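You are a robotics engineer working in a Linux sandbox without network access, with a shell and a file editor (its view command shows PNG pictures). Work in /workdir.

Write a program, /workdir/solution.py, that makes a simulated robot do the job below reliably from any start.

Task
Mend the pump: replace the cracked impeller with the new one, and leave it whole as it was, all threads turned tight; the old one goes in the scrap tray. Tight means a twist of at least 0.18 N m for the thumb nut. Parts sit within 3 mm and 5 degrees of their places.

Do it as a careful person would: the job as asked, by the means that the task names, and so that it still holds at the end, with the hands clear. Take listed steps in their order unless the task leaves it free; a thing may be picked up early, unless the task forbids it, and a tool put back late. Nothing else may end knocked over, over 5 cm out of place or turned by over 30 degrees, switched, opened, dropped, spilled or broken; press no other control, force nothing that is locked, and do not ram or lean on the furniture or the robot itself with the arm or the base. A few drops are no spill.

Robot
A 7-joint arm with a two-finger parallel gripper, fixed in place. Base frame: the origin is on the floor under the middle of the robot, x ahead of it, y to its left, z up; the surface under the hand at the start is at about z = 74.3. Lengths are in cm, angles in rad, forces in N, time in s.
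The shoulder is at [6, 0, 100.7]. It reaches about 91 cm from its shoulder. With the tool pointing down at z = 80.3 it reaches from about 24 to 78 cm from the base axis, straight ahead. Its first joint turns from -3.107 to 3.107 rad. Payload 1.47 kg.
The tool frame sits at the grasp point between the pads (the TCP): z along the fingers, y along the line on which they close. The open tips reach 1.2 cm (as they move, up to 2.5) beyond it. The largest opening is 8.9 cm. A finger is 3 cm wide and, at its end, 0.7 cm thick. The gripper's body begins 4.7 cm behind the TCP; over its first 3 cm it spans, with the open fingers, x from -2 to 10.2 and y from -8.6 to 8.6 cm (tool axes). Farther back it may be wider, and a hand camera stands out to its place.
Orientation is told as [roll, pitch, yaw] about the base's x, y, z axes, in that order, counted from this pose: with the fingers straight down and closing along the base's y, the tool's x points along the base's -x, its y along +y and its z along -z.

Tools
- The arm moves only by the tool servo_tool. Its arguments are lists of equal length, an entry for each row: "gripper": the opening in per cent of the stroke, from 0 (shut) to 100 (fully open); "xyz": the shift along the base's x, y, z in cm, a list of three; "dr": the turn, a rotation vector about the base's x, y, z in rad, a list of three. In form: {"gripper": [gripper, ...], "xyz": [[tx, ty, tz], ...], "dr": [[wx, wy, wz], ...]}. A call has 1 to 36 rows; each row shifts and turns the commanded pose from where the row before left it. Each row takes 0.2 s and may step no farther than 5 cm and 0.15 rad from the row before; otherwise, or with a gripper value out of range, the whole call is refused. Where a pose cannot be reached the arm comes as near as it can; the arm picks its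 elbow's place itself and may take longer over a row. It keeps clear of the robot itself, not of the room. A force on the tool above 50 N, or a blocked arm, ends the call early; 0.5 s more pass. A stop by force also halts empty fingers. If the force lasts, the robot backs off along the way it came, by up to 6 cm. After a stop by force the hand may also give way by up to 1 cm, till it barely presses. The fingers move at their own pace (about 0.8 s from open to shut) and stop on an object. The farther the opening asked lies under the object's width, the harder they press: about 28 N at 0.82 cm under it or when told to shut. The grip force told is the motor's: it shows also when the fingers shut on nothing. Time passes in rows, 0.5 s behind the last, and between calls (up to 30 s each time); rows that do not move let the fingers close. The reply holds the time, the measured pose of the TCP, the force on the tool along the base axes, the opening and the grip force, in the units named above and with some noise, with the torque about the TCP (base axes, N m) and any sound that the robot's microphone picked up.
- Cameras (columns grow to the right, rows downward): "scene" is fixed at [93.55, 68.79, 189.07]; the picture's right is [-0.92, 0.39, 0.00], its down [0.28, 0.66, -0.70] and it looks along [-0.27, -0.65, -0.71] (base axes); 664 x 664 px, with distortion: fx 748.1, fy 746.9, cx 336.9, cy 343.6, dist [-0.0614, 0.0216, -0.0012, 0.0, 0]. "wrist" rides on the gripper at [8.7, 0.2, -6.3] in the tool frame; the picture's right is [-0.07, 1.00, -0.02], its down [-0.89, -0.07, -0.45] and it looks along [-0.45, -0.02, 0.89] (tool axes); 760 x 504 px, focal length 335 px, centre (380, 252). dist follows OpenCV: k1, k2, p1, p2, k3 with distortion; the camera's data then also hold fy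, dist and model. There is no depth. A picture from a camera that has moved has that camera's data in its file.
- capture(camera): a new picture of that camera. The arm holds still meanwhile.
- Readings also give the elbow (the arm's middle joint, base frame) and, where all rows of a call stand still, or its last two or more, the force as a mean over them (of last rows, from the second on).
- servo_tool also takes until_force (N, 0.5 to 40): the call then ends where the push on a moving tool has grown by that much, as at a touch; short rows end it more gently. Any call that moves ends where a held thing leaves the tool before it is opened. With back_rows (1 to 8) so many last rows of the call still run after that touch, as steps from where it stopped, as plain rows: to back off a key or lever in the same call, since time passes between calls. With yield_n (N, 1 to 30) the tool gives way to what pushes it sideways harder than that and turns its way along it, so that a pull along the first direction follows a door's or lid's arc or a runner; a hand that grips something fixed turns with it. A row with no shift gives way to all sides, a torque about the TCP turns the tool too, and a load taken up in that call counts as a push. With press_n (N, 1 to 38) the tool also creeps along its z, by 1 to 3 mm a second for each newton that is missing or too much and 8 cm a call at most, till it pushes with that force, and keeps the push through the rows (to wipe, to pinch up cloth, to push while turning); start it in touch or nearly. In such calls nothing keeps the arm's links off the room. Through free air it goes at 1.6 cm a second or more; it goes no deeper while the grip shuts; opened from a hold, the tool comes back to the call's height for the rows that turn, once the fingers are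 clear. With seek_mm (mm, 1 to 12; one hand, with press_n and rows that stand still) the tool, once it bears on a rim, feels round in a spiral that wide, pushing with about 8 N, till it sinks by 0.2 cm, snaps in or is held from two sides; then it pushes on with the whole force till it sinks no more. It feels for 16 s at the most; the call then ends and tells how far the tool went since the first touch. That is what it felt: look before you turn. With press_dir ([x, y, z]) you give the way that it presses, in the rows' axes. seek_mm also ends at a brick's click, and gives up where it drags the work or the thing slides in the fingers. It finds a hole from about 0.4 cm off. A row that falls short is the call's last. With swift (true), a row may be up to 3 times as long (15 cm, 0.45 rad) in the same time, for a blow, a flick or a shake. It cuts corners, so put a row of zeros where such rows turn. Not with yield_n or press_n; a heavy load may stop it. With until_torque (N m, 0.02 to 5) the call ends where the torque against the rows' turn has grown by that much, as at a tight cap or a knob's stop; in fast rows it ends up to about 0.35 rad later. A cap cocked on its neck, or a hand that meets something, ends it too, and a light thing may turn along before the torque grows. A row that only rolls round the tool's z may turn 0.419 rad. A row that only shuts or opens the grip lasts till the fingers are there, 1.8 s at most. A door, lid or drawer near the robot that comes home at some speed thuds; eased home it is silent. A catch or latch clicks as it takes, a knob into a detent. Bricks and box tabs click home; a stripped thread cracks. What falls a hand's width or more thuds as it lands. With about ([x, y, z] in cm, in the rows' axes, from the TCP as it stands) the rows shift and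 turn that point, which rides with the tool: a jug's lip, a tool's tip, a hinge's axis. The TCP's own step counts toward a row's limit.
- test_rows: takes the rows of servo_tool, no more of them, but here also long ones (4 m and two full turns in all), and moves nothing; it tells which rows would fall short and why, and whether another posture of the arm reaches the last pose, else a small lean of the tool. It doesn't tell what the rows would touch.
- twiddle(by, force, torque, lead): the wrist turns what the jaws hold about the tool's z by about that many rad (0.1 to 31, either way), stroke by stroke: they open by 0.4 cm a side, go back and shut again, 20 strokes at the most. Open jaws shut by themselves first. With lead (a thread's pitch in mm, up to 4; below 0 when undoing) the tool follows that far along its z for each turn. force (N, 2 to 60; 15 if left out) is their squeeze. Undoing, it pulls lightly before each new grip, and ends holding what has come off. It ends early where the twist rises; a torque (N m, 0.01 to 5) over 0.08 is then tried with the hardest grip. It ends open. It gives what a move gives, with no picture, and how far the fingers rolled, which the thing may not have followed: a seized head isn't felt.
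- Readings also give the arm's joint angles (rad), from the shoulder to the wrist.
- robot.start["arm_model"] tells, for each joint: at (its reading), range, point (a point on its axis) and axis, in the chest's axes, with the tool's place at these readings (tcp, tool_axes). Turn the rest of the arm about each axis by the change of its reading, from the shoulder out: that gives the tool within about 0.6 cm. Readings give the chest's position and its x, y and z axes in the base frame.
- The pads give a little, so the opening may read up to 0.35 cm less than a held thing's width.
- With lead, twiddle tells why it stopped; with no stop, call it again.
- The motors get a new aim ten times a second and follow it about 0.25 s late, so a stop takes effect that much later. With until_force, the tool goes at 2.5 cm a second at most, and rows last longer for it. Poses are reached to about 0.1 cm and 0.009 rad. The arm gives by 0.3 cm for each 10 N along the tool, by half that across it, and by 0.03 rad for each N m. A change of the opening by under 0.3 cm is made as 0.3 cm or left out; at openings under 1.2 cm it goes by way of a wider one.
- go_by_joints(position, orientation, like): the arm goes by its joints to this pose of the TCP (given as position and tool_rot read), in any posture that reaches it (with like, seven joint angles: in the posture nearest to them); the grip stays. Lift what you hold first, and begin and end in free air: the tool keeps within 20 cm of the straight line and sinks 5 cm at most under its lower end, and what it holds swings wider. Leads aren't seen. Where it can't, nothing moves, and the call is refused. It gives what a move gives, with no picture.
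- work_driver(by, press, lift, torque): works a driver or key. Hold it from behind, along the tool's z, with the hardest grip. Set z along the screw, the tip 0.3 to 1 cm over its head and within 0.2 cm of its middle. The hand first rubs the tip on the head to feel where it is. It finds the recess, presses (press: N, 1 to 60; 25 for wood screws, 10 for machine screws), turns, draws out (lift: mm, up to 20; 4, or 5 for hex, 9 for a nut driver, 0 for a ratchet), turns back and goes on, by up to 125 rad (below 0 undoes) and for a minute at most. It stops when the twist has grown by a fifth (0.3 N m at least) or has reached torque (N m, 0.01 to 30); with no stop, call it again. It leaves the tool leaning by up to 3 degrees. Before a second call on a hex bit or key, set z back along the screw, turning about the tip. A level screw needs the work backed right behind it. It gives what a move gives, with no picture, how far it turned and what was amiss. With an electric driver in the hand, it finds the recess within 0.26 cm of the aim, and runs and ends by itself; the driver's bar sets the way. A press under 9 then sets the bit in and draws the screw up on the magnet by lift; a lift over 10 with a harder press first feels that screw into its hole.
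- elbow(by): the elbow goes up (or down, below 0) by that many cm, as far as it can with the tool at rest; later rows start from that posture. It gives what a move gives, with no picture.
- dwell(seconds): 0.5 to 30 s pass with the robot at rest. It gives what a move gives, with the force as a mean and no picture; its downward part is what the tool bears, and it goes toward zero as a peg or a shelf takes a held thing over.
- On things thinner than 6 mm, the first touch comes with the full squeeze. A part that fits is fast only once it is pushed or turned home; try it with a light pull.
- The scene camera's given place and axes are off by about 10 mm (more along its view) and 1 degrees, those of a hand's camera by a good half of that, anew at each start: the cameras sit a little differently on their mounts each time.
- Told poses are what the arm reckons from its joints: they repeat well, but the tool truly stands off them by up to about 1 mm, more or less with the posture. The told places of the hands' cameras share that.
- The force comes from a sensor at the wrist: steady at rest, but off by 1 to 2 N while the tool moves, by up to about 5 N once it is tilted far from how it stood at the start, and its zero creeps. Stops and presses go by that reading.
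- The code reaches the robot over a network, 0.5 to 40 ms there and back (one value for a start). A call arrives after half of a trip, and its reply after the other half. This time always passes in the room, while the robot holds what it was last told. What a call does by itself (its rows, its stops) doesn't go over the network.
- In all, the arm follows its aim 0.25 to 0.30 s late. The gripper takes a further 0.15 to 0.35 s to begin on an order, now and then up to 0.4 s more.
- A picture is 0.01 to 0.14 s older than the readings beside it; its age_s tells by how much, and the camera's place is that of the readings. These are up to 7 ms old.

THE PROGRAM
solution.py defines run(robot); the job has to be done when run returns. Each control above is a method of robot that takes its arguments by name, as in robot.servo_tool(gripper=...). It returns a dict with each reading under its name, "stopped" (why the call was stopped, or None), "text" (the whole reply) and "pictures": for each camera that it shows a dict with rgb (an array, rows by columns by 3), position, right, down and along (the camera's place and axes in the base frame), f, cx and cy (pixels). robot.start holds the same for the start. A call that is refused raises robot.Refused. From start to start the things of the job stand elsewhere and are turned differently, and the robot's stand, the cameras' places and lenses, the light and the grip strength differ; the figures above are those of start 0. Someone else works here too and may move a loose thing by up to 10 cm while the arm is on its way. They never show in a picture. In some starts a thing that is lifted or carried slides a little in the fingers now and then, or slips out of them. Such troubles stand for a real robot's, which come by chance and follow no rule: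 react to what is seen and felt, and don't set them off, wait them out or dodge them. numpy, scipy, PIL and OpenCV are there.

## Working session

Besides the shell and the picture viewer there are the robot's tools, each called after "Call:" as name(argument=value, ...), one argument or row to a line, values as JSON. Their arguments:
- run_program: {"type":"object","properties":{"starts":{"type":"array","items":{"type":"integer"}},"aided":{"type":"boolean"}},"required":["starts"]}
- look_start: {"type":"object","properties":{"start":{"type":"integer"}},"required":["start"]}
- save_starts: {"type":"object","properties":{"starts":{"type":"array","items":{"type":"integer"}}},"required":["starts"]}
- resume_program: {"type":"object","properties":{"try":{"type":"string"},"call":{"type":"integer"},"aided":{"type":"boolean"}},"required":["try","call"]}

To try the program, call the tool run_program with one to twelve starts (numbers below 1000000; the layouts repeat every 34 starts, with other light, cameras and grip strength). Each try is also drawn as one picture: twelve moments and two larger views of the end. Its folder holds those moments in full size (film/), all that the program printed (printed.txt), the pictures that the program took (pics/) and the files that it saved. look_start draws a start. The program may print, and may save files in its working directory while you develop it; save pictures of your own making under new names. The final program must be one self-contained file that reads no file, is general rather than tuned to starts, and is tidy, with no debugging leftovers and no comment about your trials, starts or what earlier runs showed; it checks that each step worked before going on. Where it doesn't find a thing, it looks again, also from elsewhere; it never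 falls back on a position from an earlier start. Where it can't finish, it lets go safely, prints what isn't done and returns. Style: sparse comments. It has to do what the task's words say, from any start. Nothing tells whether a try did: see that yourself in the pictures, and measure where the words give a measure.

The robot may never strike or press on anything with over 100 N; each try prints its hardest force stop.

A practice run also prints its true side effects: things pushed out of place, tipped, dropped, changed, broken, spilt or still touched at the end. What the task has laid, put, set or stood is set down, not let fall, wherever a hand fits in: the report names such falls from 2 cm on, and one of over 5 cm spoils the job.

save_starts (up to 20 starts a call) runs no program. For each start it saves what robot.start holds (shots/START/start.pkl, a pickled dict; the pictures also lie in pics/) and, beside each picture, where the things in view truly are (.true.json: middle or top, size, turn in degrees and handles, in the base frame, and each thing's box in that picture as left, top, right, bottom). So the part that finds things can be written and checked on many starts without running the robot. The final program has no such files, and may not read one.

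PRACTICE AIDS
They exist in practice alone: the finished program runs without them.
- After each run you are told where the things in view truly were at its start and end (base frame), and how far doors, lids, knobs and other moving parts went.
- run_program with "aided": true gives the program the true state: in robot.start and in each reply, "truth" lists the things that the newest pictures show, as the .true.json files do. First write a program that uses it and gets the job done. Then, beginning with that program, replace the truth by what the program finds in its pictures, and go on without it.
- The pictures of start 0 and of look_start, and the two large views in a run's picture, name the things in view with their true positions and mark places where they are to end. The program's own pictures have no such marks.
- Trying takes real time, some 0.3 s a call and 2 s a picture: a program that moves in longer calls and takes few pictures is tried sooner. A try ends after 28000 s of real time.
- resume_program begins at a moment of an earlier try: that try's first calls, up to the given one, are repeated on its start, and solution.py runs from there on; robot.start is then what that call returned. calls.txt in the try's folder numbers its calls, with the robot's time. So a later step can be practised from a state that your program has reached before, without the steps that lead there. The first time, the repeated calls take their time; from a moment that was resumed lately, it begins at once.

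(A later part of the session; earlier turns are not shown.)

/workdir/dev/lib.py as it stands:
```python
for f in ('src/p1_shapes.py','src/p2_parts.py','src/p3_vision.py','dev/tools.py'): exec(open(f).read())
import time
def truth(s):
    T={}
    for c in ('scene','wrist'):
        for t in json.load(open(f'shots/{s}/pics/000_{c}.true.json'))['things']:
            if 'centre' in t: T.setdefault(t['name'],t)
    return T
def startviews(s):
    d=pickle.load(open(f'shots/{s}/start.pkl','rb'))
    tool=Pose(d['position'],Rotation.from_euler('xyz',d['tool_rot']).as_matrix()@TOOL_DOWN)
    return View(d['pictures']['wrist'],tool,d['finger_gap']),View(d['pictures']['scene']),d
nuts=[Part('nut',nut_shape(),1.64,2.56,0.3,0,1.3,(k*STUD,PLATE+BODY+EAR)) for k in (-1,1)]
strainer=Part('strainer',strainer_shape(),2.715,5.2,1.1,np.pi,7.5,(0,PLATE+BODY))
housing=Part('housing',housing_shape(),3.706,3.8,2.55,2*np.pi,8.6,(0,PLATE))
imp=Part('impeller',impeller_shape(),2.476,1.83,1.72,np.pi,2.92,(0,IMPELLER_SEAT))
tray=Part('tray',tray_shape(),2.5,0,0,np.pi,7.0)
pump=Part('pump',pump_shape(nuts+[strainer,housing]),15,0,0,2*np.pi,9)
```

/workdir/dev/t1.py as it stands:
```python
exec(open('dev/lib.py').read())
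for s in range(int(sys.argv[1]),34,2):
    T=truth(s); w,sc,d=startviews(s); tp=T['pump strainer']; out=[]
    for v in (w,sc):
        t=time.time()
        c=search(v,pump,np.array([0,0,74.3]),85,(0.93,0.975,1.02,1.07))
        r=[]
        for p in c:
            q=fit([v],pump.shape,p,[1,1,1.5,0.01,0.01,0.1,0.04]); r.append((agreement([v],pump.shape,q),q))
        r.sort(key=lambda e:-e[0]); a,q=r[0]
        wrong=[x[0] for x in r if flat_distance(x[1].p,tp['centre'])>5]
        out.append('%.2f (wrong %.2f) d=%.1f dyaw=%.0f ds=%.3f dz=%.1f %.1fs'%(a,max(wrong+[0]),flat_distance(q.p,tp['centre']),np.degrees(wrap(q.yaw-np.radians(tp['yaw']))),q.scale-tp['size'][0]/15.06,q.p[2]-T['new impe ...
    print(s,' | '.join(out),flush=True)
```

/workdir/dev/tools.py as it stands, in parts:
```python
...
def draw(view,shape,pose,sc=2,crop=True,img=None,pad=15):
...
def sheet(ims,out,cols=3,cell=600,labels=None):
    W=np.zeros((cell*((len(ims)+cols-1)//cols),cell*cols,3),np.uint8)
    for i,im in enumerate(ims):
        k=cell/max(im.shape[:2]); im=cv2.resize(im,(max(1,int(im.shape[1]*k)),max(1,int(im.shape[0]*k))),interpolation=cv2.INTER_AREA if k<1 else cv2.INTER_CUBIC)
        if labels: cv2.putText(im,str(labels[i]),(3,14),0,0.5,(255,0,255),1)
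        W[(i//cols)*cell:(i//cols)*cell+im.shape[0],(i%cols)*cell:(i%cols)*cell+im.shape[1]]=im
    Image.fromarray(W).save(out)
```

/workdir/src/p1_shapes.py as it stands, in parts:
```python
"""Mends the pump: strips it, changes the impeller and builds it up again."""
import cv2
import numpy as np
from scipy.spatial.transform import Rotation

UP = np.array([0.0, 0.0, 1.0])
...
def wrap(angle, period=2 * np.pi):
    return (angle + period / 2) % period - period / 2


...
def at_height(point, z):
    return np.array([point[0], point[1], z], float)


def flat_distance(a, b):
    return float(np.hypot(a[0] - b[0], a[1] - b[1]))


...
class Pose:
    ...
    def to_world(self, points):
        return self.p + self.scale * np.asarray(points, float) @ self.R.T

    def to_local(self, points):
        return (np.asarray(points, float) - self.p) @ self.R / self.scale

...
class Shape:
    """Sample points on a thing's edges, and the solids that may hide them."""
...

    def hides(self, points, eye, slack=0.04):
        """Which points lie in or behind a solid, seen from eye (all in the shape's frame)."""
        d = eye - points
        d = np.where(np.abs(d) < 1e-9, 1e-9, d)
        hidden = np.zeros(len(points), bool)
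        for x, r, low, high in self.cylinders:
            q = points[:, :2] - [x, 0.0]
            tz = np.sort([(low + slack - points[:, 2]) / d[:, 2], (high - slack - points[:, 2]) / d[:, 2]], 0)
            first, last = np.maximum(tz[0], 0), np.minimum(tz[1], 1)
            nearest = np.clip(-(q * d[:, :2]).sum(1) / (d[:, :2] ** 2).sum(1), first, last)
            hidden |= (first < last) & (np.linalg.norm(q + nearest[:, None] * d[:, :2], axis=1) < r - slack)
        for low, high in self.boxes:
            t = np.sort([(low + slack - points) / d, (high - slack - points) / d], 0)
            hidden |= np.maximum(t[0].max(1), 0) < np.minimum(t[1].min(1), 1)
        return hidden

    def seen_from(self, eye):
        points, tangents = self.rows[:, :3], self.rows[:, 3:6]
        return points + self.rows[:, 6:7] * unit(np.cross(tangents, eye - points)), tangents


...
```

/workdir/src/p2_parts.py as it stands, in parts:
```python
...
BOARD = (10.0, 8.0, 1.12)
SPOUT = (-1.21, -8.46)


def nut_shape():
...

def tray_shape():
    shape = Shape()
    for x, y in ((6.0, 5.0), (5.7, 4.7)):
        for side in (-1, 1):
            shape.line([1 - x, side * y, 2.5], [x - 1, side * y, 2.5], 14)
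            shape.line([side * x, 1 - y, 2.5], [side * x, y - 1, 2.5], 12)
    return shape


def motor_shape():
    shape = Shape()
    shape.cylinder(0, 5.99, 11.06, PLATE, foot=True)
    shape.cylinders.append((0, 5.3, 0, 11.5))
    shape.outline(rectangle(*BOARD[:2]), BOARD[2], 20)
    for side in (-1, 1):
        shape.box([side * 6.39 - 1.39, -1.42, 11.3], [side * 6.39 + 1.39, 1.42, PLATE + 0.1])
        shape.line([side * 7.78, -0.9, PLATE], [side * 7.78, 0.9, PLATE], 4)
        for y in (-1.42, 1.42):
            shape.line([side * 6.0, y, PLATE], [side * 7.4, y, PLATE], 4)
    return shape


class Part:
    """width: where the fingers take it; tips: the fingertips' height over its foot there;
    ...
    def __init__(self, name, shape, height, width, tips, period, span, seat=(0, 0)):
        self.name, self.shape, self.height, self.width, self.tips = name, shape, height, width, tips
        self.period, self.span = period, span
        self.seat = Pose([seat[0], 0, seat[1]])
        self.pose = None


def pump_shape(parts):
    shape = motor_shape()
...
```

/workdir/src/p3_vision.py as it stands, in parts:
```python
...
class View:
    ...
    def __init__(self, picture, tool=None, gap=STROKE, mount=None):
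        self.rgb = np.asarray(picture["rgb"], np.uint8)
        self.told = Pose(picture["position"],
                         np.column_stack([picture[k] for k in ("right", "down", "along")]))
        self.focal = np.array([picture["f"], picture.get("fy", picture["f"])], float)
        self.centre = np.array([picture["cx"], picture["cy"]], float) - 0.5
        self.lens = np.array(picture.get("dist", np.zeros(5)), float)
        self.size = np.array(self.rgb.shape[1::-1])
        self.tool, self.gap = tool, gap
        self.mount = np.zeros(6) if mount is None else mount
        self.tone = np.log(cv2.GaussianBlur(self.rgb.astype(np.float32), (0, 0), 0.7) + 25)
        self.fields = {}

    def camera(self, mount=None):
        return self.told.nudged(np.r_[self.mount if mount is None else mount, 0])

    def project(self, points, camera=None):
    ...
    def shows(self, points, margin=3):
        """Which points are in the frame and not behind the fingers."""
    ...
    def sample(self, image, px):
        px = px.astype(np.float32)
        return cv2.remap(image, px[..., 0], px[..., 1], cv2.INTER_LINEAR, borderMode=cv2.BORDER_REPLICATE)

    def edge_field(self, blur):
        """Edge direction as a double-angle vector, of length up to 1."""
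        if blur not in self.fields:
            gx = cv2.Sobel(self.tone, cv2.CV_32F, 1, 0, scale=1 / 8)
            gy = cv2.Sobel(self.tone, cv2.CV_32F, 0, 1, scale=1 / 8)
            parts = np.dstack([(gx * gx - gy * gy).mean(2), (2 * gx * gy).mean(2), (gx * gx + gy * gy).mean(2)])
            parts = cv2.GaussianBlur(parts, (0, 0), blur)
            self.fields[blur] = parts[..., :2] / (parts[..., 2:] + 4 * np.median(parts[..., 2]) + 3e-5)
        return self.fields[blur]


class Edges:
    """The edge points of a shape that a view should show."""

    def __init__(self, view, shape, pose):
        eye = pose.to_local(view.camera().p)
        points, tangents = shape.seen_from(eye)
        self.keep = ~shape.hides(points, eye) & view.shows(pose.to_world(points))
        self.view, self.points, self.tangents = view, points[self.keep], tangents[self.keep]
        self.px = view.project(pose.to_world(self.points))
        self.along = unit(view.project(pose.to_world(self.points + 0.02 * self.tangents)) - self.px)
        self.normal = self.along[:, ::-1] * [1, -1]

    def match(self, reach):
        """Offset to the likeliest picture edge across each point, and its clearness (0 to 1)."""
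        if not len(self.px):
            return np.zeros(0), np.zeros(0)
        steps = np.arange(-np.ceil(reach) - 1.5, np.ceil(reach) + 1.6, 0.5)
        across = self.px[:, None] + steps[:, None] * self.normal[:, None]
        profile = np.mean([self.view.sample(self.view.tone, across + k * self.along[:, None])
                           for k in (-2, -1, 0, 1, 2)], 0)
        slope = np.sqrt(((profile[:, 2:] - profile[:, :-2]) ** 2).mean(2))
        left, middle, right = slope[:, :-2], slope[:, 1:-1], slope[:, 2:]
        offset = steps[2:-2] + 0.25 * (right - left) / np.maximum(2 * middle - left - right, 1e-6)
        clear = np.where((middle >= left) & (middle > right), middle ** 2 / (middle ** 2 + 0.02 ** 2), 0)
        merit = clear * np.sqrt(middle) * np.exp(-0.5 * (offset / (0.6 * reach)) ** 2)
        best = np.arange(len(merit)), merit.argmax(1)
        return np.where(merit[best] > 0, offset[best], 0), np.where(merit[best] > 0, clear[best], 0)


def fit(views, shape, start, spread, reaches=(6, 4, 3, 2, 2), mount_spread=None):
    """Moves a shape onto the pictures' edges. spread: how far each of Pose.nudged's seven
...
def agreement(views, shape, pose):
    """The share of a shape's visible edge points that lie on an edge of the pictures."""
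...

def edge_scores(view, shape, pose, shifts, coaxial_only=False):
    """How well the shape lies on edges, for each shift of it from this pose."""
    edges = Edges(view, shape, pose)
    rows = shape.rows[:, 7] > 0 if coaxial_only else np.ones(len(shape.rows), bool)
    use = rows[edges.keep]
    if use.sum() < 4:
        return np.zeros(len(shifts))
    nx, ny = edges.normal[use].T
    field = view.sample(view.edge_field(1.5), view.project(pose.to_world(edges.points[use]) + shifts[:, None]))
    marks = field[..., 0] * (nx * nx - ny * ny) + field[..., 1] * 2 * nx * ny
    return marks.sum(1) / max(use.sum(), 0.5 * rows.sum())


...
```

View /workdir/v/b.png

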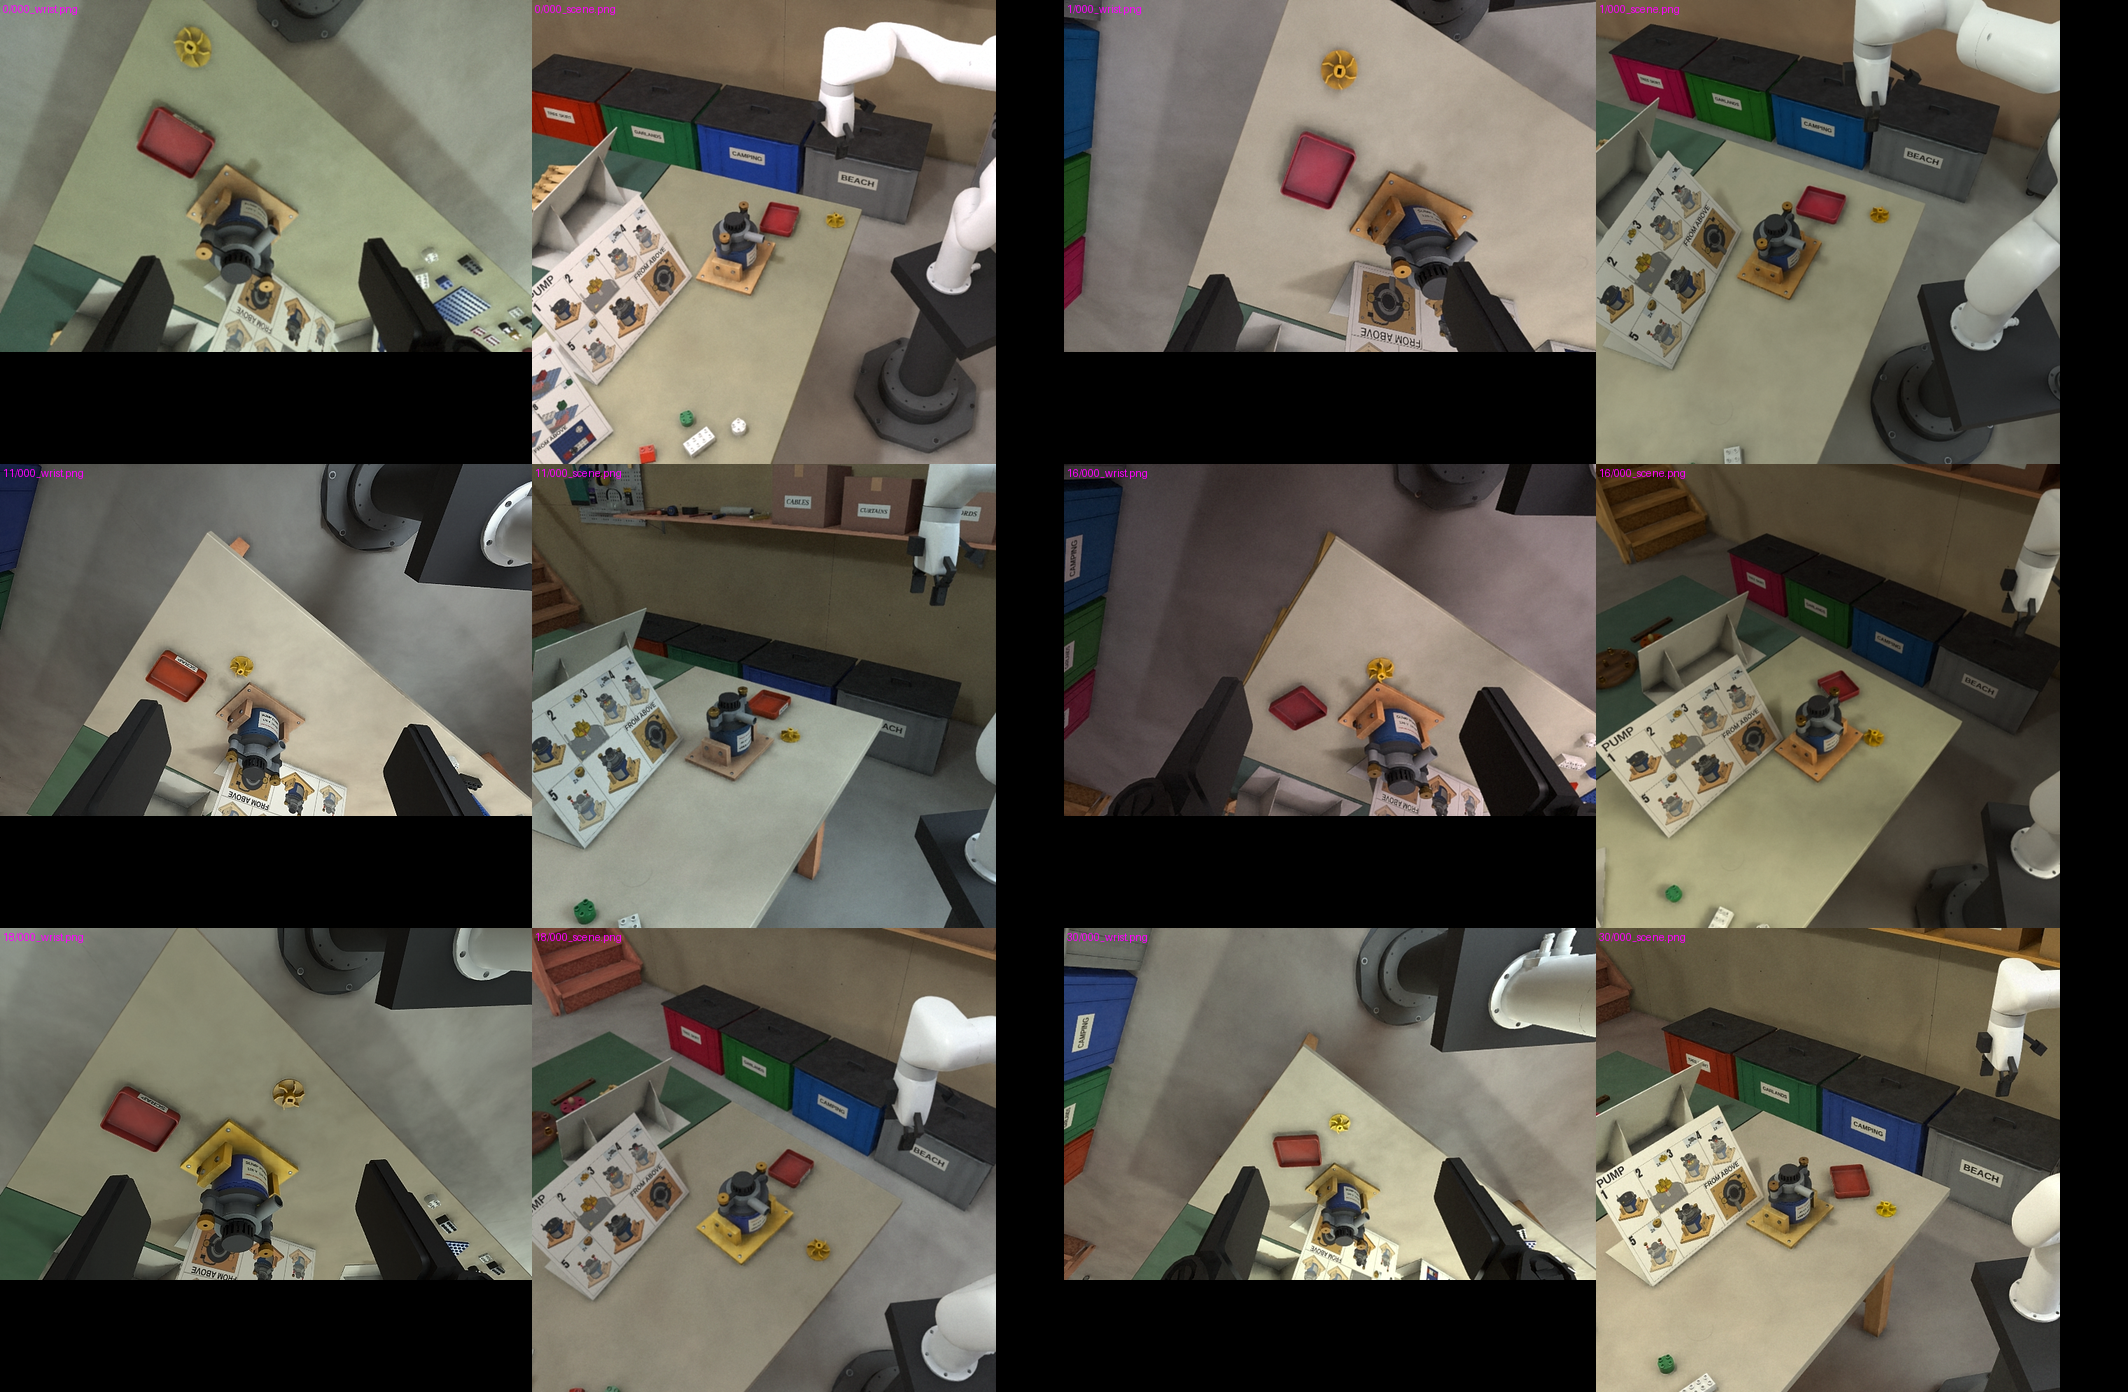

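```bash
cd /workdir && python - <<'E'
s=open('src/p1_shapes.py').read()
a=s.index("    def hides("); b=s.index("    def seen_from")
s=s[:a]+'''    def only(self, chosen):
        shape = Shape()
        shape.rows, shape.cylinders, shape.boxes = self.rows[chosen], self.cylinders, self.boxes
        return shape

    def hides(self, points, eye, slack=0.04):
        """Which points lie in or behind a solid, seen from eye (all in the shape's frame)."""
        d = eye - points
        (px, py, pz), (dx, dy, dz) = points.T, np.where(np.abs(d) < 1e-9, 1e-9, d).T
        hidden = np.zeros(len(points), bool)
        if self.cylinders:
            x, r, low, high = np.array(self.cylinders).T[:, :, None]
            a, b = (low + slack - pz) / dz, (high - slack - pz) / dz
            first, last = np.maximum(np.minimum(a, b), 0), np.minimum(np.maximum(a, b), 1)
            t = np.clip(-((px - x) * dx + py * dy) / (dx * dx + dy * dy), first, last)
            hidden |= ((first < last) & (np.hypot(px - x + t * dx, py + t * dy) < r - slack)).any(0)
        if self.boxes:
            low, high = np.array(self.boxes).transpose(1, 2, 0)[..., None]
            p, d = np.array([px, py, pz])[:, None], np.array([dx, dy, dz])[:, None]
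            a, b = (low + slack - p) / d, (high - slack - p) / d
            hidden |= (np.maximum(np.minimum(a, b).max(0), 0) < np.minimum(np.maximum(a, b).min(0), 1)).any(0)
        return hidden

'''+s[b:]
open('src/p1_shapes.py','w').write(s)
s=open('src/p3_vision.py').read()
a=s.index("def edge_scores(")
s=s[:a]+'''def edge_scores(view, shape, pose, shifts):
    """How well the shape lies on edges, for each shift of it from this pose."""
    edges = Edges(view, shape, pose)
    if len(edges.px) < 4:
        return np.zeros(len(shifts))
    nx, ny = edges.normal.T
    field = view.sample(view.edge_field, view.project(pose.to_world(edges.points) + shifts[:, None]))
    marks = field[..., 0] * (nx * nx - ny * ny) + field[..., 1] * 2 * nx * ny
    return marks.sum(1) / max(len(nx), 0.5 * len(shape.rows))


def square_grid(count, step):
    line = (np.arange(count) - (count - 1) / 2) * step
    return np.array([[x, y, 0.0] for x in line for y in line])


def search(view, part, near, radius, scales, keep=6):
    """Likely upright poses of a part within radius of near and at its height, best first."""
    eye, rows = view.camera().p, part.sketch.rows
    level = near[2] + rows[:, 2].mean()
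    yaws = [0.0] if rows[:, 7].all() else np.arange(0, np.pi, 0.11)
    tile, peaks = min(2 * radius, 0.25 * (eye[2] - level)), []
    for shift in square_grid(int(np.ceil(2 * radius / tile)), tile):
        centre = near + shift
        px = view.project(at_height(centre, level))
        if np.linalg.norm(shift) > radius + tile / 2 or (np.abs(px - view.size / 2) > view.size / 2 + 30).any():
            continue
        step = 2.2 * np.linalg.norm(at_height(centre, level) - eye) / view.focal[0]
        shifts = square_grid(int(np.ceil(tile / step)), step)
        for scale in scales:
            for yaw in yaws:
                scores = edge_scores(view, part.sketch, Pose(centre, yaw, scale), shifts)
                peaks.append((scores.max(), centre + shifts[scores.argmax()], scale, step))
    found = []
    for _, centre, scale, step in sorted(peaks, key=lambda peak: -peak[0]):
        if len(found) == keep:
            break
        if any(flat_distance(centre, other.p) < 3 * step for _, other in found):
            continue
        shifts = square_grid(5, 0.6 * step)
        yaws = np.arange(0, part.period, np.clip(1.2 * step / part.span, 0.04, 0.15)) if part.period else [0.0]
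        table = np.array([edge_scores(view, part.shape, Pose(centre, yaw, scale), shifts) for yaw in yaws])
        i, j = np.unravel_index(table.argmax(), table.shape)
        found.append((table[i, j], Pose(centre + shifts[j], yaws[i], scale)))
    return [pose for _, pose in sorted(found, key=lambda entry: -entry[0])]


'''
a=s.index("    def edge_field("); b=s.index("class Edges")
s=s[:a]+'''    @cached_property
    def edge_field(self):
        """Edge direction as a double-angle vector, of length up to 1."""
        gx = cv2.Sobel(self.tone, cv2.CV_32F, 1, 0, scale=1 / 8)
        gy = cv2.Sobel(self.tone, cv2.CV_32F, 0, 1, scale=1 / 8)
        parts = np.dstack([(gx * gx - gy * gy).mean(2), (2 * gx * gy).mean(2), (gx * gx + gy * gy).mean(2)])
        parts = cv2.GaussianBlur(parts, (0, 0), 1.5)
        return parts[..., :2] / (parts[..., 2:] + 4 * np.median(parts[..., 2]) + 3e-5)


'''+s[b:]
s=s.replace("        self.fields = {}\n","")
open('src/p3_vision.py','w').write(s)
s=open('src/p1_shapes.py').read().replace("import cv2\n","from functools import cached_property\n\nimport cv2\n"); open('src/p1_shapes.py','w').write(s)
s=open('src/p2_parts.py').read()
s=s.replace("        self.pose = None\n","""        self.pose = None
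        coaxial = shape.rows[:, 7] > 0
        self.sketch = shape.only(coaxial) if coaxial.any() else shape
""")
open('src/p2_parts.py','w').write(s)
E
echo "pump.sketch=pump.shape.only(pump.shape.rows[:,2]==BOARD[2])" >> dev/lib.py
sed -i 's/(0.93,0.975,1.02,1.07)/(0.95,1.0,1.05)/' dev/t1.py
export OMP_NUM_THREADS=1 OPENBLAS_NUM_THREADS=1; timeout 550 python dev/t1.py 0 > /tmp/a0 & timeout 550 python dev/t1.py 1 > /tmp/a1; wait; sort -n /tmp/a0 /tmp/a1
```

```text
0 0.79 (wrong 0.15) d=0.5 dyaw=0 ds=-0.006 dz=0.0 11.6s | 0.80 (wrong 0.27) d=1.5 dyaw=-0 ds=-0.007 dz=0.3 19.0s
1 0.71 (wrong 0.33) d=1.3 dyaw=-0 ds=-0.004 dz=0.5 12.1s | 0.80 (wrong 0.16) d=1.5 dyaw=-1 ds=0.012 dz=0.4 20.5s
2 0.80 (wrong 0.10) d=0.6 dyaw=-0 ds=-0.001 dz=-0.1 12.6s | 0.77 (wrong 0.36) d=1.5 dyaw=1 ds=0.024 dz=-0.0 22.6s
3 0.81 (wrong 0.32) d=0.2 dyaw=-1 ds=-0.037 dz=1.4 9.6s | 0.80 (wrong 0.38) d=0.6 dyaw=-0 ds=-0.002 dz=1.1 18.8s
4 0.61 (wrong 0.34) d=0.9 dyaw=0 ds=0.012 dz=-0.6 11.3s | 0.83 (wrong 0.32) d=0.5 dyaw=-0 ds=0.021 dz=-0.7 26.5s
5 0.83 (wrong 0.46) d=0.8 dyaw=-1 ds=-0.016 dz=0.3 11.8s | 0.82 (wrong 0.35) d=2.3 dyaw=-2 ds=-0.014 dz=0.3 16.3s
6 0.75 (wrong 0.48) d=0.6 dyaw=-1 ds=0.040 dz=-1.2 11.6s | 0.81 (wrong 0.40) d=1.4 dyaw=-0 ds=0.012 dz=-0.6 15.7s
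7 0.84 (wrong 0.40) d=0.6 dyaw=0 ds=-0.011 dz=1.1 12.6s | 0.80 (wrong 0.23) d=0.9 dyaw=0 ds=0.002 dz=1.0 18.6s
8 0.80 (wrong 0.40) d=1.3 dyaw=-0 ds=-0.001 dz=0.6 9.5s | 0.83 (wrong 0.35) d=1.3 dyaw=-0 ds=-0.025 dz=0.5 18.3s
9 0.80 (wrong 0.36) d=0.4 dyaw=0 ds=-0.006 dz=-0.2 10.5s | 0.30 (wrong 0.30) d=50.9 dyaw=8 ds=0.023 dz=-0.2 23.6s
10 0.69 (wrong 0.17) d=0.3 dyaw=-180 ds=0.006 dz=-0.1 10.8s | 0.76 (wrong 0.35) d=4.8 dyaw=-1 ds=-0.013 dz=-0.3 22.0s
11 0.20 (wrong 0.20) d=60.2 dyaw=-53 ds=0.007 dz=0.9 12.7s | 0.72 (wrong 0.41) d=1.4 dyaw=1 ds=-0.007 dz=0.9 15.7s
12 0.80 (wrong 0.24) d=0.9 dyaw=-0 ds=-0.029 dz=1.4 13.9s | 0.81 (wrong 0.41) d=2.1 dyaw=0 ds=-0.036 dz=1.3 14.6s
13 0.26 (wrong 0.26) d=43.9 dyaw=1 ds=-0.133 dz=-0.5 11.3s | 0.69 (wrong 0.34) d=2.3 dyaw=2 ds=0.002 dz=-0.5 17.7s
14 0.78 (wrong 0.28) d=0.5 dyaw=-1 ds=0.006 dz=-0.3 11.4s | 0.79 (wrong 0.34) d=2.5 dyaw=-1 ds=0.006 dz=-0.1 18.1s
15 0.83 (wrong 0.36) d=0.7 dyaw=0 ds=-0.034 dz=0.8 10.9s | 0.79 (wrong 0.23) d=1.7 dyaw=0 ds=-0.001 dz=1.1 20.6s
16 0.78 (wrong 0.18) d=0.4 dyaw=0 ds=0.002 dz=-0.1 10.6s | 0.78 (wrong 0.46) d=1.2 dyaw=-1 ds=0.012 dz=-0.1 11.7s
17 0.79 (wrong 0.40) d=1.4 dyaw=-1 ds=0.005 dz=0.1 10.4s | 0.80 (wrong 0.18) d=1.0 dyaw=-0 ds=0.006 dz=-0.1 17.2s
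18 0.83 (wrong 0.17) d=0.4 dyaw=0 ds=-0.005 dz=0.9 12.5s | 0.83 (wrong 0.30) d=2.7 dyaw=1 ds=-0.007 dz=0.7 13.4s
19 0.76 (wrong 0.22) d=2.0 dyaw=-1 ds=-0.008 dz=1.2 14.3s | 0.76 (wrong 0.40) d=1.9 dyaw=-0 ds=0.016 dz=1.2 14.4s
20 0.75 (wrong 0.34) d=0.4 dyaw=0 ds=0.009 dz=-0.3 10.5s | 0.80 (wrong 0.40) d=3.0 dyaw=-1 ds=-0.002 dz=-0.1 18.1s
21 0.79 (wrong 0.34) d=0.7 dyaw=0 ds=-0.010 dz=-0.1 10.6s | 0.86 (wrong 0.42) d=1.5 dyaw=1 ds=0.002 dz=-0.0 15.3s
22 0.71 (wrong 0.21) d=1.9 dyaw=0 ds=0.015 dz=0.0 11.9s | 0.82 (wrong 0.40) d=4.5 dyaw=0 ds=-0.005 dz=-0.2 16.5s
23 0.71 (wrong 0.28) d=0.6 dyaw=-0 ds=0.008 dz=-0.0 9.4s | 0.79 (wrong 0.32) d=2.8 dyaw=-1 ds=0.006 dz=-0.1 16.6s
24 0.73 (wrong 0.21) d=0.6 dyaw=-0 ds=0.008 dz=1.2 13.0s | 0.77 (wrong 0.17) d=1.0 dyaw=0 ds=-0.011 dz=1.4 18.7s
25 0.19 (wrong 0.19) d=34.7 dyaw=180 ds=0.124 dz=1.0 12.6s | 0.75 (wrong 0.08) d=0.2 dyaw=1 ds=0.005 dz=1.1 16.7s
26 0.79 (wrong 0.13) d=0.6 dyaw=0 ds=-0.008 dz=-0.3 10.2s | 0.84 (wrong 0.43) d=1.4 dyaw=1 ds=0.013 dz=-0.1 17.5s
27 0.69 (wrong 0.40) d=0.3 dyaw=0 ds=0.015 dz=0.5 11.1s | 0.70 (wrong 0.28) d=0.7 dyaw=0 ds=0.023 dz=0.3 18.3s
28 0.85 (wrong 0.22) d=1.1 dyaw=0 ds=0.002 dz=-0.0 11.8s | 0.81 (wrong 0.38) d=1.0 dyaw=0 ds=0.002 dz=0.2 20.5s
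29 0.86 (wrong 0.29) d=0.9 dyaw=0 ds=0.001 dz=0.3 11.2s | 0.87 (wrong 0.24) d=1.3 dyaw=-0 ds=-0.001 dz=0.5 18.8s
30 0.30 (wrong 0.30) d=62.0 dyaw=133 ds=0.112 dz=1.2 11.8s | 0.72 (wrong 0.42) d=4.6 dyaw=-0 ds=-0.009 dz=1.2 18.0s
31 0.78 (wrong 0.23) d=0.5 dyaw=1 ds=0.009 dz=0.3 11.7s | 0.76 (wrong 0.37) d=3.0 dyaw=1 ds=0.006 dz=0.4 22.1s
32 0.83 (wrong 0.41) d=0.8 dyaw=-0 ds=0.014 dz=-0.7 10.2s | 0.82 (wrong 0.37) d=2.4 dyaw=0 ds=0.008 dz=-0.5 17.1s
33 0.64 (wrong 0.29) d=1.1 dyaw=-1 ds=0.023 dz=0.0 11.1s | 0.85 (wrong 0.41) d=0.7 dyaw=-0 ds=0.016 dz=0.2 24.6s
```

```bash
cd /workdir && cat > dev/t3.py <<'E'
exec(open('dev/lib.py').read())
ims=[];lab=[]
for s in range(int(sys.argv[1]),34,2):
    T=truth(s); w,sc,d=startviews(s); tp=T['pump strainer']; out=[]
    z=T['new impeller']['foot_top_z'][0]; S=tp['size'][0]/15.06; c0=at_height(tp['centre'],z)
    for part,name,scales,spread in ((imp,'new impeller',(S,),[1,1,.5,.01,.01,.2,.02]),(tray,'scrap tray',(1,),[1,1,.5,.01,.01,.2,.04])):
      for v in (w,):
        t=time.time()
        c=search(v,part,c0,45,scales)
        r=[]
        for p in c:
            q=fit([v],part.shape,p,spread); r.append((agreement([v],part.shape,q),q))
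        r.sort(key=lambda e:-e[0]); a,q=r[0]
        tt=T.get(name)
        col=v.sample(v.rgb,v.project(q.to_world([[0.7,0,2.4] if part is imp else [0,0,0.4]]))[None])[0,0]
        if tt:
            wrong=[x[0] for x in r if flat_distance(x[1].p,tt['centre'])>5]
            out.append('%.2f (wrong %.2f) d=%.1f dyaw=%.0f %s %.1fs'%(a,max(wrong+[0]),flat_distance(q.p,tt['centre']),np.degrees(wrap(q.yaw-np.radians(tt['yaw']),np.pi)),col,time.time()-t))
        else: out.append('%.2f (next %.2f) %s'%(a,r[1][0],col))
        if part is tray: ims.append(draw(v,part.shape,q,3)); lab.append(s)
    print(s,' | '.join(out),flush=True)
sheet(ims,'v/t%s.png'%sys.argv[1],6,300,lab)
E
export OMP_NUM_THREADS=1 OPENBLAS_NUM_THREADS=1; timeout 550 python dev/t3.py 0 > /tmp/a0 & timeout 550 python dev/t3.py 1 > /tmp/a1; wait; sort -n /tmp/a0 /tmp/a1
```

```text
0 0.87 (wrong 0.44) d=0.9 dyaw=0 [192 173  67] 0.2s | 0.68 (wrong 0.68) d=52.2 dyaw=87 [178 187 169] 6.0s
1 0.94 (wrong 0.57) d=1.1 dyaw=0 [234 174  56] 0.3s | 0.74 (wrong 0.57) d=1.0 dyaw=1 [164  67  82] 6.5s
2 0.45 (wrong 0.45) d=61.6 dyaw=2 [202 181 178] 0.3s | 0.91 (wrong 0.58) d=0.7 dyaw=0 [139  46  46] 6.6s
3 0.42 (wrong 0.42) d=75.6 dyaw=37 [40 87 48] 0.2s | 0.84 (next 0.61) [142 154 143]
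4 0.69 (wrong 0.69) d=55.7 dyaw=81 [99 97 95] 0.2s | 0.65 (next 0.62) [100  99 100]
5 0.81 (wrong 0.50) d=0.5 dyaw=1 [190 168  67] 0.2s | 0.79 (next 0.73) [125  39  45]
6 0.91 (wrong 0.58) d=0.2 dyaw=0 [222 188  44] 0.3s | 0.86 (wrong 0.76) d=0.1 dyaw=0 [136  46  45] 6.1s
7 0.81 (wrong 0.45) d=0.6 dyaw=1 [200 163  48] 0.2s | 0.63 (next 0.62) [149  53  30]
8 0.88 (wrong 0.44) d=1.5 dyaw=-1 [155 122  19] 0.2s | 0.69 (next 0.55) [131  41  31]
9 0.89 (wrong 0.54) d=0.5 dyaw=-0 [167 135  31] 0.2s | 0.60 (next 0.53) [136 134 131]
10 0.77 (wrong 0.53) d=0.5 dyaw=2 [151 145  60] 0.2s | 0.75 (wrong 0.54) d=0.6 dyaw=0 [108  60  44] 5.5s
11 0.83 (wrong 0.62) d=0.3 dyaw=2 [243 206  96] 0.2s | 0.66 (next 0.62) [127  53  34]
12 0.89 (wrong 0.48) d=0.3 dyaw=-1 [193 165  65] 0.3s | 0.73 (wrong 0.53) d=0.3 dyaw=-1 [139  62  43] 6.5s
13 0.86 (wrong 0.48) d=0.3 dyaw=1 [193 175  98] 0.2s | 0.68 (wrong 0.67) d=0.9 dyaw=-2 [126  54  53] 4.7s
14 0.78 (wrong 0.55) d=0.7 dyaw=2 [164 141  62] 0.2s | 0.75 (next 0.72) [22 19 13]
15 0.85 (wrong 0.57) d=0.7 dyaw=0 [246 205 132] 0.2s | 0.71 (next 0.60) [155  53  74]
16 0.79 (wrong 0.41) d=0.6 dyaw=2 [217 166  67] 0.2s | 0.76 (next 0.72) [46 41 41]
17 0.89 (wrong 0.50) d=1.3 dyaw=0 [203 170  31] 0.2s | 0.71 (next 0.69) [ 97 110 118]
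18 0.89 (wrong 0.49) d=0.4 dyaw=-0 [198 169 103] 0.3s | 0.85 (next 0.71) [158 162 143]
19 0.72 (wrong 0.46) d=1.5 dyaw=-58 [226 184  85] 0.2s | 0.63 (next 0.60) [173  52  51]
20 0.82 (wrong 0.37) d=0.3 dyaw=0 [153 139  38] 0.3s | 0.59 (wrong 0.58) d=0.2 dyaw=1 [136  47  32] 5.8s
21 0.74 (wrong 0.53) d=0.6 dyaw=1 [165 137  40] 0.2s | 0.78 (next 0.77) [174 168 157]
22 0.73 (wrong 0.39) d=1.8 dyaw=2 [130 111  45] 0.2s | 0.60 (next 0.58) [98 46 45]
23 0.79 (wrong 0.47) d=0.4 dyaw=1 [172 151  72] 0.2s | 0.72 (wrong 0.69) d=0.4 dyaw=0 [129  37  26] 5.9s
24 0.77 (wrong 0.55) d=1.6 dyaw=-56 [105  91  28] 0.2s | 0.72 (next 0.72) [81 39 37]
25 0.72 (wrong 0.45) d=0.9 dyaw=-63 [159 138  18] 0.2s | 0.68 (next 0.65) [90 37 34]
26 0.67 (wrong 0.50) d=0.5 dyaw=1 [163 139  98] 0.2s | 0.69 (next 0.59) [138 133 119]
27 0.84 (wrong 0.60) d=0.5 dyaw=-0 [254 217  58] 0.2s | 0.59 (next 0.57) [141 144 146]
28 0.91 (wrong 0.58) d=1.1 dyaw=0 [184 146  54] 0.2s | 0.83 (next 0.78) [38 38 36]
29 0.91 (wrong 0.59) d=0.7 dyaw=0 [206 177  49] 0.2s | 0.75 (next 0.70) [182 175 151]
30 0.71 (wrong 0.49) d=0.6 dyaw=3 [210 194  71] 0.2s | 0.75 (next 0.66) [151  71  56]
31 0.92 (wrong 0.45) d=0.5 dyaw=-0 [215 183  51] 0.3s | 0.89 (next 0.67) [121  43  41]
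32 0.89 (wrong 0.43) d=0.9 dyaw=-0 [231 197  88] 0.2s | 0.77 (next 0.71) [135  51  43]
33 0.53 (wrong 0.53) d=61.7 dyaw=-43 [58 59 64] 0.2s | 0.63 (next 0.54) [183 176 159]
```

View /workdir/v/t0.png

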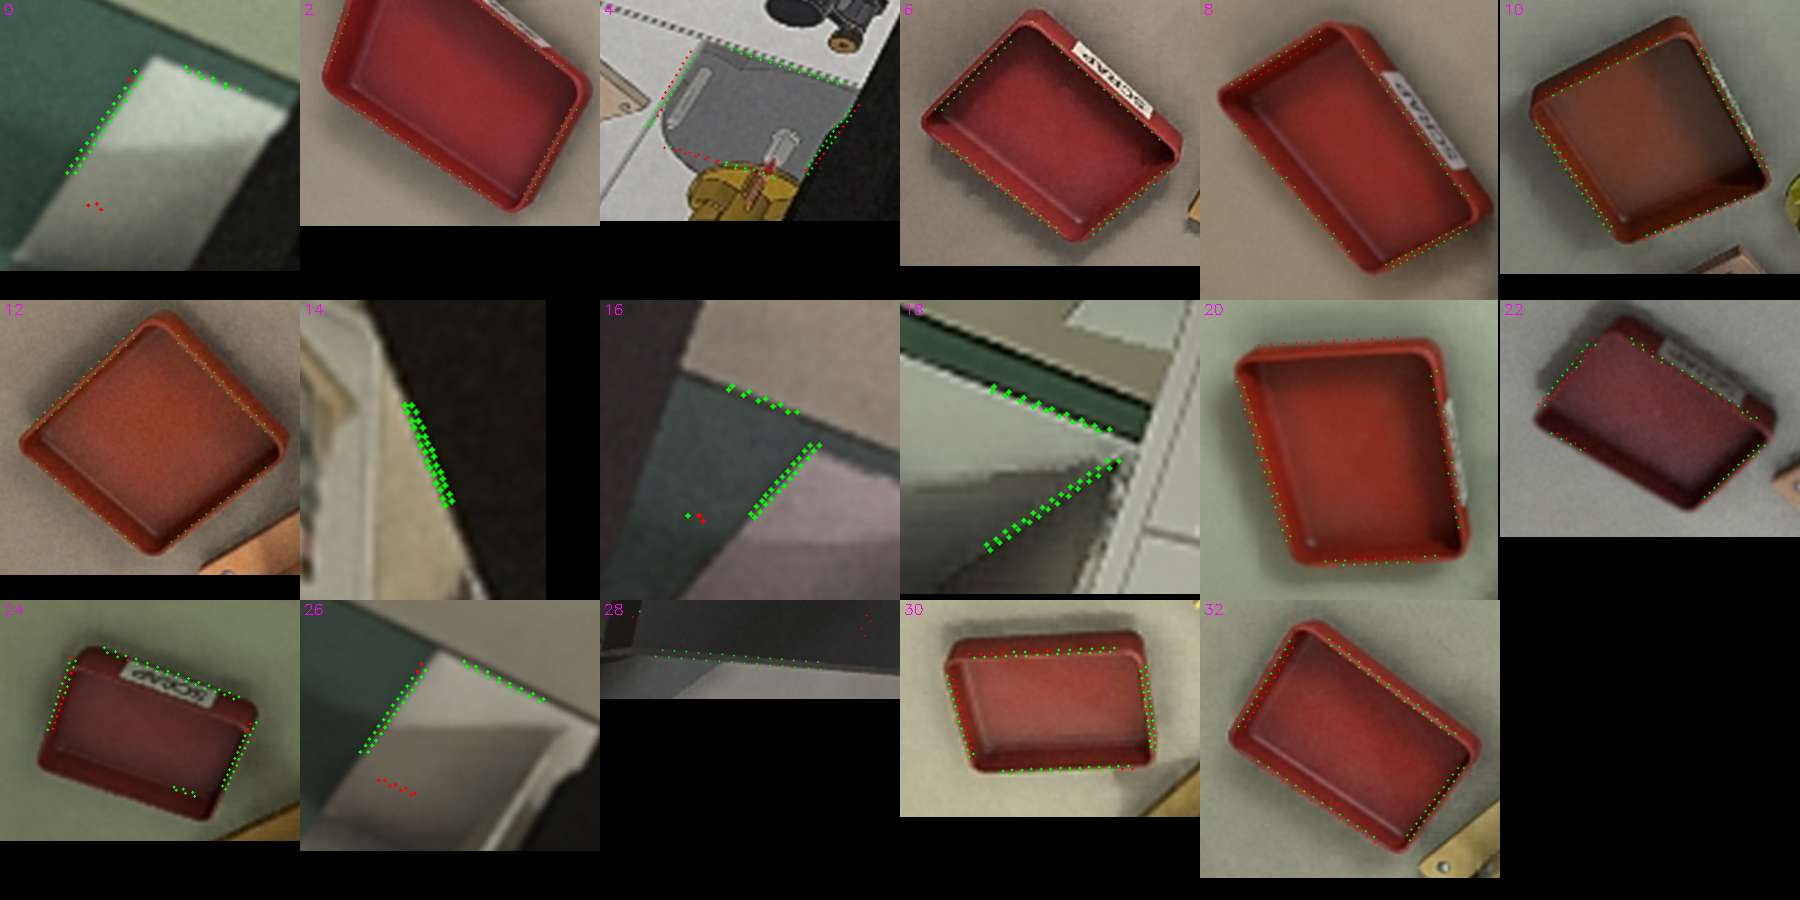

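```bash
cd /workdir && cat > src/p4_table.py <<'E'
# ---------------------------------------------------------------- the table

class Plan:
    """A grid of cells on a level plane round the pump, in the pump's axes."""
    CELL, HALF = 0.5, 50.0

    def __init__(self, pump, lift=0.0):
        self.frame = Pose(pump.p + lift * UP, pump.yaw)
        line = np.arange(-self.HALF, self.HALF, self.CELL)
        self.local = np.dstack([*np.meshgrid(line, line, indexing="ij"), np.zeros((len(line),) * 2)])
        self.points = self.frame.to_world(self.local)

    def read(self, view, image):
        """The picture's values at the cells, and which cells it shows."""
        seen = view.shows(self.points.reshape(-1, 3)).reshape(self.points.shape[:2])
        return view.sample(image, view.project(self.points)), seen

    def lookup(self, cells, points):
        index = np.round((self.frame.to_local(points)[..., :2] + self.HALF) / self.CELL).astype(int)
        index = np.clip(index, 0, len(cells) - 1)
        return cells[index[..., 0], index[..., 1]]

    def clearance(self, free):
        return self.CELL * ndimage.distance_transform_edt(np.pad(free[1:-1, 1:-1], 1))


def board_distance(pump, points):
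    outside = np.abs(pump.to_local(points)[..., :2]) - BOARD[:2]
    return pump.scale * np.linalg.norm(np.maximum(outside, 0), axis=-1)


def bare_table(view, pump):
    """The cells that this view shows as plain table, joined to the table round the pump."""
    plan = Plan(pump)
    smooth = cv2.GaussianBlur(view.tone, (0, 0), 1.2)
    slope = np.sqrt(sum((cv2.Sobel(smooth, cv2.CV_32F, *d, scale=1 / 8) ** 2).mean(2) for d in ((1, 0), (0, 1))))
    slope, seen = plan.read(view, cv2.dilate(slope, np.ones((5, 5))))
    tone, _ = plan.read(view, smooth)
    plain = seen & (slope < 0.014)
    beside = plain & (np.abs(board_distance(pump, plan.points) - 5) < 3)
    if beside.sum() < 100:
        return plain & False
    change = tone - np.median(tone[beside], axis=0)
    light = change.mean(2)
    plain &= (np.abs(change - light[..., None]).max(2) < 0.07) & (np.abs(light) < 0.6)
    labels, _ = ndimage.label(ndimage.binary_opening(plain, iterations=2))
    counts = np.bincount(labels[beside], minlength=2)
    return (labels > 0) & np.isin(labels, np.flatnonzero(counts > 0.1 * beside.sum()))


def find_tray(view, pump):
    """The middle of the red tray, on the table."""
    plan = Plan(pump, lift=0.7 * TRAY[2])
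    tone, seen = plan.read(view, view.tone)
    red = seen & (tone[..., 0] - tone[..., 1] > 0.42) & (tone[..., 0] - tone[..., 2] > 0.25)
    labels, count = ndimage.label(ndimage.binary_opening(ndimage.binary_closing(red), iterations=2))
    best, least = None, 3.5
    for label in range(1, count + 1):
        cells = labels == label
        if not seen[ndimage.binary_dilation(cells, iterations=2)].all():
            continue
        (u, v), size, _ = cv2.minAreaRect(plan.local[cells][:, :2].astype(np.float32))
        misfit = np.abs(np.sort(size)[::-1] - TRAY[:2]).sum()
        if misfit < least and cells.sum() * plan.CELL ** 2 > 0.6 * np.prod(size):
            best, least = at_height(plan.frame.to_world([u, v, 0]), pump.p[2]), misfit
    return best


E
python - <<'E'
s=open('/workdir/src/p2_parts.py').read()
a=s.index("def tray_shape"); b=s.index("def motor_shape"); s=s[:a]+s[b:]
s=s.replace("SPOUT = (-1.21, -8.46)\n","SPOUT = (-1.21, -8.46)\nTRAY = (12.0, 10.0, 2.5)\n")
open('/workdir/src/p2_parts.py','w').write(s)
s=open('/workdir/src/p1_shapes.py').read().replace("from scipy.spatial","from scipy import ndimage\nfrom scipy.spatial"); open('/workdir/src/p1_shapes.py','w').write(s)
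s=open('/workdir/dev/lib.py').read().replace("'src/p3_vision.py',","'src/p3_vision.py','src/p4_table.py',").replace("tray=Part('tray',tray_shape(),2.5,0,0,np.pi,7.0)\n",""); open('/workdir/dev/lib.py','w').write(s)
E
cat > dev/t4.py <<'E'
exec(open('dev/lib.py').read())
ims=[];lab=[]
for s in range(34):
    T=truth(s); w,sc,d=startviews(s); tp=T['pump strainer']; out=[]
    z=T['new impeller']['foot_top_z'][0]; S=tp['size'][0]/15.06; P=Pose(at_height(tp['centre'],z),np.radians(tp['yaw']),S)
    for v in (w,sc):
        t=find_tray(v,P); out.append(None if t is None else t.round(1))
    print(s,out,T.get('scrap tray',{}).get('centre'))
    plan=Plan(P); im,seen=plan.read(w,w.rgb); im=im*seen[...,None]; free=bare_table(w,P)
    im=im.copy(); im[free]=im[free]*0.6+np.array([0,90,0])
    r=np.linalg.norm(plan.points[...,:2],axis=-1); im[np.abs(r-74)<0.3]=[255,0,0]
    ims.append(im.transpose(1,0,2)[::-1].copy()); lab.append(s)
sheet(ims,'v/t0.png',7,280,lab)
E
python dev/t4.py
```

```text
0 [array([ 41.5, -41.4,  74.3]), array([ 43. , -41. ,  74.3])] [41.4, -40.6, 75.5]
1 [array([ 39. , -42.9,  73.7]), array([ 38.1, -44.2,  73.7])] [38.6, -42.0, 75.0]
2 [None, array([ 16.8, -65.1,  74.5])] [17.4, -62.4, 75.7]
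3 [None, array([ 25.6, -56.3,  73.1])] None
4 [None, array([ 24.1, -77.2,  75. ])] None
5 [None, array([ 30.3, -37. ,  74.1])] None
6 [array([ 50.6, -46.6,  75. ]), array([ 47.9, -49.3,  75. ])] [50.5, -46.5, 76.2]
7 [None, array([ 36.8, -59.6,  73.4])] None
8 [array([ 38.3, -56.4,  73.8]), array([ 38.2, -55.2,  73.8])] None
9 [None, array([ 35.5, -49.5,  74.4])] None
10 [None, array([ 29.3, -36.1,  74.4])] [31.0, -41.6, 75.7]
11 [None, array([ 44.3, -61.1,  73.5])] None
12 [array([ 17.1, -63.3,  73. ]), array([ 17.8, -62.4,  73. ])] [17.0, -62.9, 74.3]
13 [array([ 36.6, -53.2,  74.9]), None] [36.1, -52.9, 76.9]
14 [array([ 40.7, -45.2,  74.4]), array([ 37.5, -46.4,  74.4])] None
15 [array([ 59.4, -53.1,  73.5]), None] None
16 [array([ 61.7, -50.4,  74.4]), array([ 59.8, -50.8,  74.4])] None
17 [array([ 44.9, -49.6,  74.4]), array([ 45.8, -48.2,  74.4])] None
18 [array([ 35.4, -58.6,  73.5]), array([ 37.9, -57. ,  73.5])] None
19 [None, array([ 31. , -65.7,  73.1])] None
20 [array([ 29. , -54.7,  74.5]), array([ 26.2, -57.3,  74.5])] [28.7, -54.8, 75.7]
21 [None, array([ 49.7, -43.9,  74.3])] None
22 [None, None] None
23 [array([ 25.2, -50.4,  74.3]), array([ 23.9, -47.7,  74.3])] [24.7, -50.6, 75.5]
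24 [None, None] None
25 [None, array([ 54.8, -60.8,  73.2])] None
26 [array([ 46.4, -39.8,  74.6]), None] None
27 [None, None] None
28 [array([ 28.6, -63.1,  74.2]), array([ 30.4, -64.2,  74.2])] None
29 [array([ 39.4, -58.3,  74. ]), None] None
30 [array([ 41. , -47.6,  73. ]), array([ 42.3, -43.4,  73. ])] None
31 [array([ 18.3, -62.3,  74. ]), array([ 19.1, -59. ,  74. ])] None
32 [array([ 30.5, -60.9,  74.9]), None] None
33 [None, None] None
```

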